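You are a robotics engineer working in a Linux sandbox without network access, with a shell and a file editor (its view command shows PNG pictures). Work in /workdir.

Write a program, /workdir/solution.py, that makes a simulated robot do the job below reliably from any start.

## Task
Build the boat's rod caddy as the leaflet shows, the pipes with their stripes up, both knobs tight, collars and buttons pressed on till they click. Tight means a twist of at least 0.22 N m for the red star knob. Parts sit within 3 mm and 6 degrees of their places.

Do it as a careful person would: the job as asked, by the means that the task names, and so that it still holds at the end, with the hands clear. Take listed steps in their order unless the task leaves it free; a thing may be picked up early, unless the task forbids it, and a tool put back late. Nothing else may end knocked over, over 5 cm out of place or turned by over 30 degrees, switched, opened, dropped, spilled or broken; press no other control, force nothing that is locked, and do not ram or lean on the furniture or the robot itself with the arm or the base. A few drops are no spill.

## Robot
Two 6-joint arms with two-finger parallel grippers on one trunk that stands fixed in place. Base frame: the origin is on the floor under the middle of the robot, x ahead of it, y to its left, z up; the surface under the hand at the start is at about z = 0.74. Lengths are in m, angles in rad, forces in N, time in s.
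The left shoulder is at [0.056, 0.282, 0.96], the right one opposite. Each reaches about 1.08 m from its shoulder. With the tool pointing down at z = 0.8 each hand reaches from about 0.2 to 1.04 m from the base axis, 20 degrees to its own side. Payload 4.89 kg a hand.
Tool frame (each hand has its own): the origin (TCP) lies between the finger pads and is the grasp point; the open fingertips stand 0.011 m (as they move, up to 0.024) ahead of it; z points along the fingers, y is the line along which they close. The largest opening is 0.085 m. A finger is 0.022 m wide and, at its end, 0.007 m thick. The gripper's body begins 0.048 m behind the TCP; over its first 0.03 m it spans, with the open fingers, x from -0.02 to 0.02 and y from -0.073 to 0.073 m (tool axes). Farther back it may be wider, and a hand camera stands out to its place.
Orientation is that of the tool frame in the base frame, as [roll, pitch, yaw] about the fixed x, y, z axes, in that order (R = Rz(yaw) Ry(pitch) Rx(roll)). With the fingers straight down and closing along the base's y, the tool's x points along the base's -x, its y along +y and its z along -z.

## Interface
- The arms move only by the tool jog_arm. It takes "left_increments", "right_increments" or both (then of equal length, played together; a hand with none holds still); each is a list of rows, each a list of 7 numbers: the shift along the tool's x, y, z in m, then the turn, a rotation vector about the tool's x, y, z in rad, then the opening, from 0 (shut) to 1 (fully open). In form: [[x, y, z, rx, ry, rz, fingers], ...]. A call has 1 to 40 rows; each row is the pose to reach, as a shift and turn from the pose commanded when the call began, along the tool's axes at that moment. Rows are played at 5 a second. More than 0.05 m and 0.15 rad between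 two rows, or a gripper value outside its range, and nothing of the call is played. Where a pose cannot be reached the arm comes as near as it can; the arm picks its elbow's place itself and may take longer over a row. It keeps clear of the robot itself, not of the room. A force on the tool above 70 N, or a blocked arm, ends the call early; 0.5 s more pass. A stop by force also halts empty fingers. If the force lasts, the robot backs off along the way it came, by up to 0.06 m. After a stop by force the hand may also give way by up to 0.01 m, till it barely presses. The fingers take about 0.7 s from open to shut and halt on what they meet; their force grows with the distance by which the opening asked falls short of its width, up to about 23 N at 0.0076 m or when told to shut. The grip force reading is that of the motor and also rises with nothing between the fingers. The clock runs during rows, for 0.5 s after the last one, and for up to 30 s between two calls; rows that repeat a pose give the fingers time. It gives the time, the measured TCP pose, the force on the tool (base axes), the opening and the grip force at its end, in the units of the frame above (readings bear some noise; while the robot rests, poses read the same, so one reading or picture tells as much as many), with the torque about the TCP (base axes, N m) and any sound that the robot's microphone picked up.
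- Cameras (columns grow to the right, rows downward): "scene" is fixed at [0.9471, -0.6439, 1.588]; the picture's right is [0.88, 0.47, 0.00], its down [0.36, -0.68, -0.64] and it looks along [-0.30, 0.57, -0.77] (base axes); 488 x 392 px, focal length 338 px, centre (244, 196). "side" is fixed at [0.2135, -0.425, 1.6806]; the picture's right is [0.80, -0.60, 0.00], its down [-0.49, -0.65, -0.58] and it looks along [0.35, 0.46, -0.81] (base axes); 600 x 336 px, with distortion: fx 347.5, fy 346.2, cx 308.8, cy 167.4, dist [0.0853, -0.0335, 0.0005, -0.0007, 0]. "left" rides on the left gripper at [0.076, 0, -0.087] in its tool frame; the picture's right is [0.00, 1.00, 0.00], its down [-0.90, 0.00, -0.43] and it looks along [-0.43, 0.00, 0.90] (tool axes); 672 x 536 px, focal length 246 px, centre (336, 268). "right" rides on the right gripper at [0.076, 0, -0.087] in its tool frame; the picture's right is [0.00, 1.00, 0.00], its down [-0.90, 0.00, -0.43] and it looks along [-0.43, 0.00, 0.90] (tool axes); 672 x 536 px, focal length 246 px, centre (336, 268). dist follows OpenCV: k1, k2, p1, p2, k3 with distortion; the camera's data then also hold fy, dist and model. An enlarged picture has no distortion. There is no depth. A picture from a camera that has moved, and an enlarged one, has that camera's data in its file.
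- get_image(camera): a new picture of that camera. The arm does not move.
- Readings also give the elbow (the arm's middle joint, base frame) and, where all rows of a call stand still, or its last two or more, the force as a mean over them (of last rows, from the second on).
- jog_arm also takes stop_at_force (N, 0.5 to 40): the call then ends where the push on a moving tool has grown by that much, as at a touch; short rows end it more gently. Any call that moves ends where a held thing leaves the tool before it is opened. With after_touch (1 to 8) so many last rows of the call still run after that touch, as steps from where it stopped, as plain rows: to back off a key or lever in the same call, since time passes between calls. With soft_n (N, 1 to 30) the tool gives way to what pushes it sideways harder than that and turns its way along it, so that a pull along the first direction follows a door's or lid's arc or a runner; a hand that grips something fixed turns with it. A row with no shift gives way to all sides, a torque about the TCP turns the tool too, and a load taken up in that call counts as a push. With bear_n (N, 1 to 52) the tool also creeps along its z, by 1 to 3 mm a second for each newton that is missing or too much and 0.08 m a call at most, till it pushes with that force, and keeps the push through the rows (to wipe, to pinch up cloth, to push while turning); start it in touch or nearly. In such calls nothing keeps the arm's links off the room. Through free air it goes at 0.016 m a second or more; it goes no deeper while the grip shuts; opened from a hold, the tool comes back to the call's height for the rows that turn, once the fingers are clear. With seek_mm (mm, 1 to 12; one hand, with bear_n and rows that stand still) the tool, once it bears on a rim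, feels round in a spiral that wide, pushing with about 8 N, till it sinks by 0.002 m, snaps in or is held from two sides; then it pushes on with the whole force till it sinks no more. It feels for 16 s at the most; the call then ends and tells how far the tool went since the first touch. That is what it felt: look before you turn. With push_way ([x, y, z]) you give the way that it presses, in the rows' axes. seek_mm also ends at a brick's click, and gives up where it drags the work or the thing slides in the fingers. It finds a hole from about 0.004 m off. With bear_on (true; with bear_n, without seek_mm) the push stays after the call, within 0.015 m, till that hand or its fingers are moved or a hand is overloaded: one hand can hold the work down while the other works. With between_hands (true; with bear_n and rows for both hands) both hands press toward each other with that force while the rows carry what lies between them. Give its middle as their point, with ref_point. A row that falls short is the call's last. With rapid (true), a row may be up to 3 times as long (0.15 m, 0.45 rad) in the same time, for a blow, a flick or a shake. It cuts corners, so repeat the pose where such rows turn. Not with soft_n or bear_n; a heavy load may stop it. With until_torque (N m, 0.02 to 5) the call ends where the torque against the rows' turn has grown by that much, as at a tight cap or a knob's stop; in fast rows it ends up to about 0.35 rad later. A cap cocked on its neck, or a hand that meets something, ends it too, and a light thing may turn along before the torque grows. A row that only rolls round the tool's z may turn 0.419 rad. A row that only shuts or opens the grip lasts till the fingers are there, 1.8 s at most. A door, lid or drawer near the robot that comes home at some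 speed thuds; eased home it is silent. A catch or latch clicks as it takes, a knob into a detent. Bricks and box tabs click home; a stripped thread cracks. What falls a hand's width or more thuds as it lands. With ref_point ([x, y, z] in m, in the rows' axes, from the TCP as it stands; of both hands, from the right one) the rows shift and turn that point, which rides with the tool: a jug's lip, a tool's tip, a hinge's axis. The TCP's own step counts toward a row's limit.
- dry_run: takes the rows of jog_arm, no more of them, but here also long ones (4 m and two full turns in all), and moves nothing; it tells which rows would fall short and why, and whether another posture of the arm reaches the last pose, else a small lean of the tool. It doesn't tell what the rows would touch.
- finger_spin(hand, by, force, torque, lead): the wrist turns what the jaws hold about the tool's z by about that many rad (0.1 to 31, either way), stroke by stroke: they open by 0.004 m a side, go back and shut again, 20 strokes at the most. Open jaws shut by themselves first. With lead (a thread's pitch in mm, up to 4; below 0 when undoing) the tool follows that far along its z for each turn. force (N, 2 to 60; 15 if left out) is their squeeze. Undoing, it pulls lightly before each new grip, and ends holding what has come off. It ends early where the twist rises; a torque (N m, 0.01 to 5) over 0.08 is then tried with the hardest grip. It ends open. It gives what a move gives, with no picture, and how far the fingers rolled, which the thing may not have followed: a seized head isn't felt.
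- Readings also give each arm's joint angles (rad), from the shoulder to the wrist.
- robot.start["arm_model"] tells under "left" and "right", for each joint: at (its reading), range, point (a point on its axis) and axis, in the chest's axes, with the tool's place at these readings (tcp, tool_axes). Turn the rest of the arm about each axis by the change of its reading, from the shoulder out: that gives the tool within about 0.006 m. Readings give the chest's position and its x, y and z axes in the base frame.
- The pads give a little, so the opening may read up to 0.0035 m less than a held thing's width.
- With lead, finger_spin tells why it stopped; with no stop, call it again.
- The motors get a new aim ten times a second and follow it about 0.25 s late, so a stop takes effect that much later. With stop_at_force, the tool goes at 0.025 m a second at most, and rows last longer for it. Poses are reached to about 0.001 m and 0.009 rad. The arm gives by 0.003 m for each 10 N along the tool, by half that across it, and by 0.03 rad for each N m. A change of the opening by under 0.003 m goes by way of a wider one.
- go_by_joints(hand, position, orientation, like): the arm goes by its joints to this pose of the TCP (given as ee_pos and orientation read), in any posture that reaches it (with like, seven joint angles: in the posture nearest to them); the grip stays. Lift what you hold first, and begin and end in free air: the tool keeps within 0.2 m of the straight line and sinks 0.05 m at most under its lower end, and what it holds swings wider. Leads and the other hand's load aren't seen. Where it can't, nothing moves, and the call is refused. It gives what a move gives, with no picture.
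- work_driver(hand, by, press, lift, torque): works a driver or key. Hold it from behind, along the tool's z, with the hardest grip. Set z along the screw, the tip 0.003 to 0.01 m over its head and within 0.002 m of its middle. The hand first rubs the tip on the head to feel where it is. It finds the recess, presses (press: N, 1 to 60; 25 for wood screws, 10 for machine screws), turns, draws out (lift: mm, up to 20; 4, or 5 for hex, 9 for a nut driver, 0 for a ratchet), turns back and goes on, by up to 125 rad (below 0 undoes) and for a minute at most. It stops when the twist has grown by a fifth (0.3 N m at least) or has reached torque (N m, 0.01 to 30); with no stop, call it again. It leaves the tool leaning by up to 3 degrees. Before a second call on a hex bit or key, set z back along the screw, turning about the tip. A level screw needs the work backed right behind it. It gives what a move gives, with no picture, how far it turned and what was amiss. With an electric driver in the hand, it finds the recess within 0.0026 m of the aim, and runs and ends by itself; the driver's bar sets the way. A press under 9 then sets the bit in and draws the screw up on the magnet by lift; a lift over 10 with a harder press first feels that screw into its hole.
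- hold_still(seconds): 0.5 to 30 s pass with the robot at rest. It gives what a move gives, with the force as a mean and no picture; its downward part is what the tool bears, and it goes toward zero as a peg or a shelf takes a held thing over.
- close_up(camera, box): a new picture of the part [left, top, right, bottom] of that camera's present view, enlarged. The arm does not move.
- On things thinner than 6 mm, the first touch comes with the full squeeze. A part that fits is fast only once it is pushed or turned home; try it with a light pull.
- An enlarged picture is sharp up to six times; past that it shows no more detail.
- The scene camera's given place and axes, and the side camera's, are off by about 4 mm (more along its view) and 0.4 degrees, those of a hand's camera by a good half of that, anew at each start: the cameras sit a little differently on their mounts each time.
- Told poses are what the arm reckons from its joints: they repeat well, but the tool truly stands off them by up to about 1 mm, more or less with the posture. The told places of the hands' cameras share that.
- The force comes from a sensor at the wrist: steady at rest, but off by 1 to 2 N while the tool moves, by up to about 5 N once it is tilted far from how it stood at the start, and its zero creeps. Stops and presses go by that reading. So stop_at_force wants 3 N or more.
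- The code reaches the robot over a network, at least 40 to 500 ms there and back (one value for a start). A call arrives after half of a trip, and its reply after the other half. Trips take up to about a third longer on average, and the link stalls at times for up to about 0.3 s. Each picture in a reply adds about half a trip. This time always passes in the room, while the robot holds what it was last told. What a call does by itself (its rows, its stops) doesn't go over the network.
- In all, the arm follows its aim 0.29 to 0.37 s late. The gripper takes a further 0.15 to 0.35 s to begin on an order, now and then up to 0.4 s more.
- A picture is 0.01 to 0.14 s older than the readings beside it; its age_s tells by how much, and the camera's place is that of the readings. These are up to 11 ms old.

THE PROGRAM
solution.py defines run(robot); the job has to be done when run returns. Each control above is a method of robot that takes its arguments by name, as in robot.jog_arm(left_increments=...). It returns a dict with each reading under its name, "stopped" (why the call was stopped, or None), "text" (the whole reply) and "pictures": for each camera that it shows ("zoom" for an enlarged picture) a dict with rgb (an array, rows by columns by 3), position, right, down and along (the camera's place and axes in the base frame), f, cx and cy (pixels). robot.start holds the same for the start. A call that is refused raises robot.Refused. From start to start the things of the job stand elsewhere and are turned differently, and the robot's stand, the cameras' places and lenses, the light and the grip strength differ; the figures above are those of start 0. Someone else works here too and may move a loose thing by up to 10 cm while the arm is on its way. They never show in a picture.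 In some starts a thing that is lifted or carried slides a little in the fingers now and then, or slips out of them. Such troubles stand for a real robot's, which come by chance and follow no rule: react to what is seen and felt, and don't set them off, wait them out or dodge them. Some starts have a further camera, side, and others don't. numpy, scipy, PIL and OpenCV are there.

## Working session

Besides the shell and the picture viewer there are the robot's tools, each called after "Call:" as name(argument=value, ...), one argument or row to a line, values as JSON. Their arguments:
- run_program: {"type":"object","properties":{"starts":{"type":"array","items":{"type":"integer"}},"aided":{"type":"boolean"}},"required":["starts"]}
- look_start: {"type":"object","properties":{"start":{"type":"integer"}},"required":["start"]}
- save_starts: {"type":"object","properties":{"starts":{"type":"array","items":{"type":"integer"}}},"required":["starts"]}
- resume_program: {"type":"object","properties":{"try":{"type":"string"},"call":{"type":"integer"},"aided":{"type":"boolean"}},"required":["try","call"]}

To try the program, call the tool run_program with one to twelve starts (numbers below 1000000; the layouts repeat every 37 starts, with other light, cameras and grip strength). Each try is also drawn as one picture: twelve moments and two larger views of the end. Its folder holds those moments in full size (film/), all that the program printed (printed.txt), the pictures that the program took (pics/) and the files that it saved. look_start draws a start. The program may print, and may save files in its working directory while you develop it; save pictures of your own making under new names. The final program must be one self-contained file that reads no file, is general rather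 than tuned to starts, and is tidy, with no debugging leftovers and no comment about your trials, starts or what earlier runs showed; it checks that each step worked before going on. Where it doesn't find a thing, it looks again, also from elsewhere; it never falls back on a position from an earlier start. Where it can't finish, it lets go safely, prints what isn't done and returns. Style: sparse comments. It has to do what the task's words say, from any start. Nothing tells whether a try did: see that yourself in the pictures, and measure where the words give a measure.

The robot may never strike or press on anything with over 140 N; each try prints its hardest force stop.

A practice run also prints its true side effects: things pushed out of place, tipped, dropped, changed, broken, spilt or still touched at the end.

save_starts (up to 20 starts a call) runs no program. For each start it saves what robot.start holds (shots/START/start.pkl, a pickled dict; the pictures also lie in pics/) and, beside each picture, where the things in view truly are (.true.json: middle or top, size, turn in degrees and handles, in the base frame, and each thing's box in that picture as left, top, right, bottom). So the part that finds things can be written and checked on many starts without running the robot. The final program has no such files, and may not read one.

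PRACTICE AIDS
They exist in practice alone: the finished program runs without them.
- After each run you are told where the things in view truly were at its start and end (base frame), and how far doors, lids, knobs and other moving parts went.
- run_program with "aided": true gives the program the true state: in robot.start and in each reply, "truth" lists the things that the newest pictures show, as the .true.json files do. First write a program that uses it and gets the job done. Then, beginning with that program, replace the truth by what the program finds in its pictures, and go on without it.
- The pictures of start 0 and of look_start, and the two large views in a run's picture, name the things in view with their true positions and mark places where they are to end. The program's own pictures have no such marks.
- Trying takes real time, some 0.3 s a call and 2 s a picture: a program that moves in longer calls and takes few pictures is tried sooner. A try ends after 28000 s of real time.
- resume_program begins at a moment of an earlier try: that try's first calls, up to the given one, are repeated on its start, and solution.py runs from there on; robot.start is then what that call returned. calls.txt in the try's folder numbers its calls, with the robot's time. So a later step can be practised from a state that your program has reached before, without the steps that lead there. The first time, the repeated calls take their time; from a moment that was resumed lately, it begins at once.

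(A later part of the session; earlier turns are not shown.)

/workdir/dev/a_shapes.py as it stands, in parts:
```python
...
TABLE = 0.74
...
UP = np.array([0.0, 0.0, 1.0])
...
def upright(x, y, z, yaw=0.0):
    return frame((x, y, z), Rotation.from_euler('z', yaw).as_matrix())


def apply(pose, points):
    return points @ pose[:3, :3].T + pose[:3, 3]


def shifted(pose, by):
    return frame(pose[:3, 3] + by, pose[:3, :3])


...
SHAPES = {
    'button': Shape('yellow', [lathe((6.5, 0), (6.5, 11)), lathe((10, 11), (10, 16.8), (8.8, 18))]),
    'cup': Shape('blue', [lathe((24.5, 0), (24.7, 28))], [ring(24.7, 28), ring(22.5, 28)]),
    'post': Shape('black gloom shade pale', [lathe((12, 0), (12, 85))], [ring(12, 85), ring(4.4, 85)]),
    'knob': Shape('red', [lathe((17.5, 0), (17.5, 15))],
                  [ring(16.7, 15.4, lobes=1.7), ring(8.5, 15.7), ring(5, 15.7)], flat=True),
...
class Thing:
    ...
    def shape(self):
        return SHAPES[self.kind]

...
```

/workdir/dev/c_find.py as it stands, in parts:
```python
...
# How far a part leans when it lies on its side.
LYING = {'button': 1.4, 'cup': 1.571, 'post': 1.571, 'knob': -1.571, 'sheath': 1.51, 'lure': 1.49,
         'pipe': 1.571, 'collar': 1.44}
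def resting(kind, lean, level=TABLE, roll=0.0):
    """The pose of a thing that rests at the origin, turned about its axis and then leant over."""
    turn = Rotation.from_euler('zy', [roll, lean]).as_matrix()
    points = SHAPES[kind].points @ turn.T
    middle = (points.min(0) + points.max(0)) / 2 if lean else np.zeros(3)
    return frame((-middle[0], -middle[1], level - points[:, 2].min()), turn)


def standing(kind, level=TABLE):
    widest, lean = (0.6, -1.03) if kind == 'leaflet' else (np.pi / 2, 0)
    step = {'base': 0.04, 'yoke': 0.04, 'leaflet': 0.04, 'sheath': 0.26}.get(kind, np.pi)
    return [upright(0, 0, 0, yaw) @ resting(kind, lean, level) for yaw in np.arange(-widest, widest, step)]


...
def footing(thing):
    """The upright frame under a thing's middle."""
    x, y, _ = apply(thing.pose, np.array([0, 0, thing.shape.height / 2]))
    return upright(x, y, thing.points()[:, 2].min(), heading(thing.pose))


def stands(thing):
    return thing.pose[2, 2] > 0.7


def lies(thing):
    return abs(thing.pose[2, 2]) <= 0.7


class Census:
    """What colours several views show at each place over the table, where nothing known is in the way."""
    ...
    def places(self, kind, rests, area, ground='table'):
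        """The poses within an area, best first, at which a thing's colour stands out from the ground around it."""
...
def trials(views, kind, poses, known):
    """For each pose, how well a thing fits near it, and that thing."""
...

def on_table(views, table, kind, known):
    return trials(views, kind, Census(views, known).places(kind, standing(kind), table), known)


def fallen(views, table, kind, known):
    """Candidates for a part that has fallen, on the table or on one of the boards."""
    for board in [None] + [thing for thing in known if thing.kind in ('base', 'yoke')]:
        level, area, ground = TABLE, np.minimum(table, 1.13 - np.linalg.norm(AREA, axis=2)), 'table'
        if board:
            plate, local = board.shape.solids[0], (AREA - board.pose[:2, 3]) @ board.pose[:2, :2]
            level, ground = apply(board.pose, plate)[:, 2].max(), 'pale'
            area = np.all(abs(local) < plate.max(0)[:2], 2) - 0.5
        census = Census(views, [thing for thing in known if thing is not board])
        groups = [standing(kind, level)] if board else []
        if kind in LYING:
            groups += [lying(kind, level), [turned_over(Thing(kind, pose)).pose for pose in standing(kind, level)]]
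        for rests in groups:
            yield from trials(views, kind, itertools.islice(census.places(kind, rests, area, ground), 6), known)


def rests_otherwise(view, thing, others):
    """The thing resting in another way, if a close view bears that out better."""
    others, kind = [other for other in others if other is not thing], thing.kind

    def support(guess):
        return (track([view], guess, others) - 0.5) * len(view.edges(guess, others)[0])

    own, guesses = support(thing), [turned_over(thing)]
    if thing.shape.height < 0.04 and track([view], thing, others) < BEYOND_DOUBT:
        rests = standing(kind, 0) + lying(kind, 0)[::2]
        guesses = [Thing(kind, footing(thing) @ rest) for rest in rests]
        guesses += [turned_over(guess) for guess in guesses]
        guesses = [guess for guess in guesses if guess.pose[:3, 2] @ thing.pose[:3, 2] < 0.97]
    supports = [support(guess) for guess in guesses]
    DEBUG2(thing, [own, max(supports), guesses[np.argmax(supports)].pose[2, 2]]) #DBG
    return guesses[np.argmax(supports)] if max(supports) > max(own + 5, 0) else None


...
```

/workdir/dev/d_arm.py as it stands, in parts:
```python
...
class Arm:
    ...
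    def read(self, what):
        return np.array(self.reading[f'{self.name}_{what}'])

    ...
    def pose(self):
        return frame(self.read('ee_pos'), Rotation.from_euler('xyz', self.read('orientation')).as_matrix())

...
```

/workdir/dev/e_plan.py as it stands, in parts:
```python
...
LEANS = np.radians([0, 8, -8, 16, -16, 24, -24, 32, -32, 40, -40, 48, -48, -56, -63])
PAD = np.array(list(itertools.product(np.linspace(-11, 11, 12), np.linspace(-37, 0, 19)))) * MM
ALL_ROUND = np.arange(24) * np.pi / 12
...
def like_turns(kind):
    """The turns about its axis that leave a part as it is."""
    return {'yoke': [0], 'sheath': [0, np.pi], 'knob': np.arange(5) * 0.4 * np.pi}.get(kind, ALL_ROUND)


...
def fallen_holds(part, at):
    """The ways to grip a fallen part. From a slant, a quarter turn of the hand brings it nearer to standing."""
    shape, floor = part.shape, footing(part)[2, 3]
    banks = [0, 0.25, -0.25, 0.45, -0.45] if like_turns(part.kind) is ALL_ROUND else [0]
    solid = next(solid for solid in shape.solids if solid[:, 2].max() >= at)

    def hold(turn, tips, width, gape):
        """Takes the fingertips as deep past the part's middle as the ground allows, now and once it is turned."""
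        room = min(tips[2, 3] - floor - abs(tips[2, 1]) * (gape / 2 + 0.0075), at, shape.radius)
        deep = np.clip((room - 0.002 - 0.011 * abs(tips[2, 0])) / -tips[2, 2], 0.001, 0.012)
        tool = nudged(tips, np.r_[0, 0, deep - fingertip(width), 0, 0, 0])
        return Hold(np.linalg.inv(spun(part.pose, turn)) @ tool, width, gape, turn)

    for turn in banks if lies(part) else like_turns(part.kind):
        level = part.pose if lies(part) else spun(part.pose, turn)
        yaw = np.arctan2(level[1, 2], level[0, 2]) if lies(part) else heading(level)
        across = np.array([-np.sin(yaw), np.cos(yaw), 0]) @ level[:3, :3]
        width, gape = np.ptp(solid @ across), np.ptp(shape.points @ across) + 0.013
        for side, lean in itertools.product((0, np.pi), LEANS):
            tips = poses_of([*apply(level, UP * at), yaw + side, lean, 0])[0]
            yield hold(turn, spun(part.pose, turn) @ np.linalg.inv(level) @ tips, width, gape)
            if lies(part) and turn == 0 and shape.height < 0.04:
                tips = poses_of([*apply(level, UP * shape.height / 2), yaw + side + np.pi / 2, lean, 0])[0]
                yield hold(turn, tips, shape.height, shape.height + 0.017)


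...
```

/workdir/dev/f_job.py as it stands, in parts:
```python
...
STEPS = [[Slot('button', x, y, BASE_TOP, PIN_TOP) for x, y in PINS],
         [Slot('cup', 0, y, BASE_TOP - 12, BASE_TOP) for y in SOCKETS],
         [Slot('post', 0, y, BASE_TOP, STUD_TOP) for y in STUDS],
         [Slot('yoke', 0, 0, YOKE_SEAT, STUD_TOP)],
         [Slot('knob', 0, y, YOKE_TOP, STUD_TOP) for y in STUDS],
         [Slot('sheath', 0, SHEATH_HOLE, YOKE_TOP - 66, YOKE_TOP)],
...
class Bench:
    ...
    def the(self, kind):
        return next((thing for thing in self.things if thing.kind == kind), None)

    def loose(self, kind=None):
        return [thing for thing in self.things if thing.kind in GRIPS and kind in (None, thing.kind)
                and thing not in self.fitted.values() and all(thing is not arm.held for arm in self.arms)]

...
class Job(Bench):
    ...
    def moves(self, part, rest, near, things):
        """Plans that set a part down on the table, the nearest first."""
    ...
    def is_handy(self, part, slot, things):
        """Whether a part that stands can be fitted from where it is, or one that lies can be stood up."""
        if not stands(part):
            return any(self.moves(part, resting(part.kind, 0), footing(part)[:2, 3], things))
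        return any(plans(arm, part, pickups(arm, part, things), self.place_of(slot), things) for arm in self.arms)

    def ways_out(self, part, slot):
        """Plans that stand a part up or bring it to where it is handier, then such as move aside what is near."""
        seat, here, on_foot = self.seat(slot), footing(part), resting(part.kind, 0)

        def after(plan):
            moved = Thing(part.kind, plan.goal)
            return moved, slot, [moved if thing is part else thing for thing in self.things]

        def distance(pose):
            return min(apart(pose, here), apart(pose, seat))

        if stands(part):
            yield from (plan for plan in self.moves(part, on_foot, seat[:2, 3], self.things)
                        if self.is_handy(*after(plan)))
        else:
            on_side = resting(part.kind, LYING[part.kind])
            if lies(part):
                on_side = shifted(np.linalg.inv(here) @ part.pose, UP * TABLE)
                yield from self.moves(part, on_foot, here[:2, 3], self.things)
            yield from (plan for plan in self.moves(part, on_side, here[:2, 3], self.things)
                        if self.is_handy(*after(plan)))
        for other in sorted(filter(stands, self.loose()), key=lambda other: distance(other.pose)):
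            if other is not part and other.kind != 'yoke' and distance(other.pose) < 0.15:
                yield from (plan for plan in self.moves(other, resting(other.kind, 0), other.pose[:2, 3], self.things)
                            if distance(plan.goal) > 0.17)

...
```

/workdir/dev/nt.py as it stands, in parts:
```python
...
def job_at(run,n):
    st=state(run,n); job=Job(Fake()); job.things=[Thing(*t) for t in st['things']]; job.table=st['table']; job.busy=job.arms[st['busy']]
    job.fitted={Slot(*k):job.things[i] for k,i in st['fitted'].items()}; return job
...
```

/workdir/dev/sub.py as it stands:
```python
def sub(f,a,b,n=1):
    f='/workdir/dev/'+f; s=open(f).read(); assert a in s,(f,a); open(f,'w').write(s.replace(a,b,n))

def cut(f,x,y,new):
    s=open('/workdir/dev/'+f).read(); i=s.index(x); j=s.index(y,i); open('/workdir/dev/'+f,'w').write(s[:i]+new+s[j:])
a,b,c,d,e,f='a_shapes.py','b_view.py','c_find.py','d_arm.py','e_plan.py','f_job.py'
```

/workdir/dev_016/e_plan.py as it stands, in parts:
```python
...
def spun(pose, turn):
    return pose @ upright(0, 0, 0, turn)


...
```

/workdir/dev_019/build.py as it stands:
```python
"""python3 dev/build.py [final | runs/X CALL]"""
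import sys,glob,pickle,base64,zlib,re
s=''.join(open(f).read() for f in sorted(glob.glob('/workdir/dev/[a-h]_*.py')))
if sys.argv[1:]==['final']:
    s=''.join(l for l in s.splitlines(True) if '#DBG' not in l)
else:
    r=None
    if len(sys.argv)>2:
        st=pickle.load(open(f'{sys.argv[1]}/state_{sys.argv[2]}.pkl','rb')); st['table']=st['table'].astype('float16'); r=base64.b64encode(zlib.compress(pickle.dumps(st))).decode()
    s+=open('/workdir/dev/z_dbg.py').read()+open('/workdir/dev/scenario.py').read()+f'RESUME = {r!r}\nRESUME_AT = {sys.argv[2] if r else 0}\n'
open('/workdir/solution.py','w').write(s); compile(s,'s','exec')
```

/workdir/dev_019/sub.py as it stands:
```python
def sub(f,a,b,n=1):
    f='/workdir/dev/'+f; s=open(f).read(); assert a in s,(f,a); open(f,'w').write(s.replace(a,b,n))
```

View /workdir/m.png

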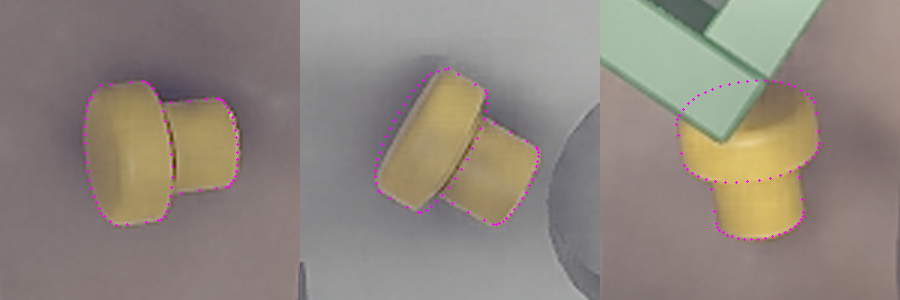

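```bash
cd /workdir; cat > /tmp/p.py <<'EOF'
exec(open('/workdir/dev/sub.py').read())
sub(c,"max(own + 5, 0)","max(own + 7, 0)")
sub(c,"'button': 1.4, 'cup'","'button': 1.38, 'cup'")
cut(c,"def on_table(","def fallen(",'''def on_table(views, table, kind, known):
    """Candidates for a thing that stands on the table; a tall one may have the leaflet behind it."""
    yield from trials(views, kind, Census(views, known).places(kind, standing(kind), table), known)
    if kind in LYING and SHAPES[kind].height > 0.06:
        census = Census(views, [thing for thing in known if thing.kind != 'leaflet'])
        yield from trials(views, kind, itertools.islice(census.places(kind, standing(kind), table), 8), known)


''')
EOF
python3 /tmp/p.py; cat > /tmp/t.py <<'EOF'
exec(open('/workdir/dev/nt.py').read())
import time
def go(job,part,slot):
    s='';t0=time.time()
    for _ in range(7):
        if stands(part) and job.is_handy(part,slot,job.things): s+='ok'; break
        plan=next(job.ways_out(part,slot),None)
        if plan is None: s+='FAIL'; break
        s+='.' if plan.part is part else 'n'
        plan.part.pose=plan.goal
    return s,round(time.time()-t0)
def first(r,pat): return int([l for l in open(f'/workdir/runs/{r}/log.txt') if pat in l][0].split()[0][1:])
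for r,kind in (('020_start37','sheath'),('020_start56','sheath'),('020_start56','button'),('020_start42','button')):
    n=first(r,f'the {kind} can not'); job=job_at(r,n); slot=next(s for st in STEPS for s in st if s.kind==kind and s not in job.fitted)
    part=min(job.loose(kind),key=lambda t:(stands(t),abs(t.pose[0,3]-.72))); print(r,kind,footing(part)[:3,3],part.pose[:3,2],job.the('leaflet').pose[:3,3],go(job,part,slot))
EOF
timeout 280 python3 /tmp/t.py; timeout 290 python3 dev/beside.py button knob sheath cup
```

```text
020_start37 sheath [ 0.89 -0.09  0.74] [-0.97 -0.24  0.06] [1.07 0.12 0.87] ('.ok', 0)
020_start56 sheath [ 0.88 -0.03  0.74] [0.14 0.99 0.06] [1.   0.11 0.87] ('FAIL', 0)
020_start56 button [0.65 0.18 0.74] [0. 0. 1.] [1.   0.11 0.87] ('.ok', 1)
020_start42 button [0.65 0.2  0.74] [0. 0. 1.] [1.03 0.17 0.87] ('nok', 1)
[ 0.5  0.1  0.9  2.  -0.9  0.3]
button nnF(k0 s1 -1.5) . .. . nF(k4 s1 1.5) nn.. nF(k6 s1 -1.6) .. .. .. n.. nF(k11 s1 -2.4) 17
knob .. .. .. nF(k3 s1 0.6) .. .. nnF(k6 s1 -1.5) nnF(k7 s1 1.9) .. .. nF(k10 s1 -1.6) nF(k11 s1 2.1) 9
sheath nF(k0 s-1 -1.5) F(k1 s1 2.9) F(k2 s1 -1.6) . nF(k4 s1 -1.7) .. nF(k6 s1 -1.7) .. F(k8 s-1 -1.5) nF(k9 s1 -2.0) nF(k10 s1 -1.6)  7
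cup n.. .. .. nnnnF(k3 s1 0.6) . .. .. .. .. .. nnnnF(k10 s1 -1.6)  19
```

```bash
cd /workdir; cat > /tmp/p.py <<'EOF'
exec(open('/workdir/dev/sub.py').read())
sub(e,"    banks = [0, 0.25, -0.25, 0.45, -0.45] if like_turns(part.kind) is ALL_ROUND else [0]\n","")
sub(e,"for turn in banks if lies(part) else","for turn in BANKS if lies(part) else")
sub(e,"PAD = np.array","BANKS = (0, 0.25, -0.25, 0.45, -0.45)\nPAD = np.array")
sub(e,"        width, gape = np.ptp(solid @ across), np.ptp(shape.points @ across) + 0.013\n",
"        banked = across @ level[:3, :3].T @ spun(part.pose, turn)[:3, :3] @ np.linalg.inv(upright(0, 0, 0, 0))[:3, :3]\n")
cut(e,"        banked = across","        for side, lean",'''        width = np.ptp(solid @ across)
        gape = np.ptp(apply(upright(0, 0, 0, -turn * lies(part)), shape.points) @ across) + 0.013
''')
sub(c,"def stands(thing):",'''def present_rest(thing):
    """The pose of the thing resting at the origin in the way that it rests now."""
    return shifted(np.linalg.inv(footing(thing)) @ thing.pose, UP * TABLE)


def stands(thing):''')
sub(f,'''            on_side = resting(part.kind, LYING[part.kind])
            if lies(part):
                on_side = shifted(np.linalg.inv(here) @ part.pose, UP * TABLE)
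''','''            on_side = present_rest(part) if lies(part) else resting(part.kind, LYING[part.kind])
            if lies(part):
''')
sub(f,'''sorted(filter(stands, self.loose()), key=lambda other: distance(other.pose))''','''sorted(self.loose(), key=lambda other: distance(other.pose))''')
sub(f,"self.moves(other, resting(other.kind, 0), other.pose[:2, 3], self.things)","self.moves(other, present_rest(other), other.pose[:2, 3], self.things)")
EOF
python3 /tmp/p.py; sed -n '/^def fallen_holds/,/^def awkward/p' dev/e_plan.py | tail -18; timeout 280 python3 /tmp/t.py; timeout 250 python3 dev/beside.py sheath; python3 dev/build.py
```

```text
        tool = nudged(tips, np.r_[0, 0, deep - fingertip(width), 0, 0, 0])
        return Hold(np.linalg.inv(spun(part.pose, turn)) @ tool, width, gape, turn)

    for turn in BANKS if lies(part) else like_turns(part.kind):
        level = part.pose if lies(part) else spun(part.pose, turn)
        yaw = np.arctan2(level[1, 2], level[0, 2]) if lies(part) else heading(level)
        across = np.array([-np.sin(yaw), np.cos(yaw), 0]) @ level[:3, :3]
        width = np.ptp(solid @ across)
        gape = np.ptp(apply(upright(0, 0, 0, -turn * lies(part)), shape.points) @ across) + 0.013
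        for side, lean in itertools.product((0, np.pi), LEANS):
            tips = poses_of([*apply(level, UP * at), yaw + side, lean, 0])[0]
            yield hold(turn, spun(part.pose, turn) @ np.linalg.inv(level) @ tips, width, gape)
            if lies(part) and turn == 0 and shape.height < 0.04:
                tips = poses_of([*apply(level, UP * shape.height / 2), yaw + side + np.pi / 2, lean, 0])[0]
                yield hold(turn, tips, shape.height, shape.height + 0.017)


def awkwardness(arm, tools, rise, things, opening):
020_start37 sheath [ 0.89 -0.09  0.74] [-0.97 -0.24  0.06] [1.07 0.12 0.87] ('.ok', 0)
020_start56 sheath [ 0.88 -0.03  0.74] [0.14 0.99 0.06] [1.   0.11 0.87] ('.ok', 1)
020_start56 button [0.65 0.18 0.74] [0. 0. 1.] [1.   0.11 0.87] ('.ok', 1)
020_start42 button [0.65 0.2  0.74] [0. 0. 1.] [1.03 0.17 0.87] ('nok', 1)
[ 0.5  0.1  0.9  2.  -0.9  0.3]
sheath . . . . . . .. . . F(k9 s-1 1.4) F(k10 s-1 1.6)  8
```

```bash
cd /workdir; ls; ls dev runs; wc -l dev/*.py
```

```text
dev
dev_016
dev_019
m.png
pics
runs
shots
solution.py
start0
dev:
a_shapes.py
b_view.py
bench.py
beside.py
build.py
c_find.py
d_arm.py
dv.py
e1.py
e2.py
e3.py
e4.py
e5.py
e6.py
e7.py
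e8.py
e9.py
e_plan.py
ev.py
f_job.py
fitdim.py
geo0.py
geo1.pkl
geo1.py
knobs.py
lg.sh
mont.py
nt.py
scenario.py
scenario_drop.txt
scenario_tip.txt
stat.py
sub.py
t.py
t2.py
vlib.py
xlib.py
z_dbg.py

runs:
002_start0
003_start0
004_start0
005_start0
006_start0
007_start0
008_start0
009_start0
010_start0
011_start0
012_start0
013_start0
014_start0
014_start1
014_start10
014_start12
014_start14
014_start15
014_start19
014_start2
014_start3
014_start5
014_start6
014_start8
015_start0
016_start1
016_start2
016_start3
016_start5
017_start1
018_start0
018_start1
018_start2
018_start3
019_start10
019_start11
019_start12
019_start13
019_start14
019_start15
019_start16
019_start4
019_start6
019_start7
019_start8
019_start9
020_start37
020_start38
020_start39
020_start40
020_start42
020_start54
020_start55
020_start56
   211 dev/a_shapes.py
   191 dev/b_view.py
    26 dev/bench.py
    25 dev/beside.py
    11 dev/build.py
   266 dev/c_find.py
   258 dev/d_arm.py
    43 dev/dv.py
    15 dev/e1.py
    20 dev/e2.py
    36 dev/e3.py
    20 dev/e4.py
    12 dev/e5.py
    16 dev/e6.py
    29 dev/e7.py
    21 dev/e8.py
    19 dev/e9.py
   145 dev/e_plan.py
    20 dev/ev.py
   601 dev/f_job.py
    53 dev/fitdim.py
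     9 dev/geo0.py
    42 dev/geo1.py
    14 dev/knobs.py
    15 dev/mont.py
    40 dev/nt.py
    37 dev/scenario.py
    16 dev/stat.py
     6 dev/sub.py
    13 dev/t.py
    11 dev/t2.py
    42 dev/vlib.py
    55 dev/xlib.py
    46 dev/z_dbg.py
  2384 total
```

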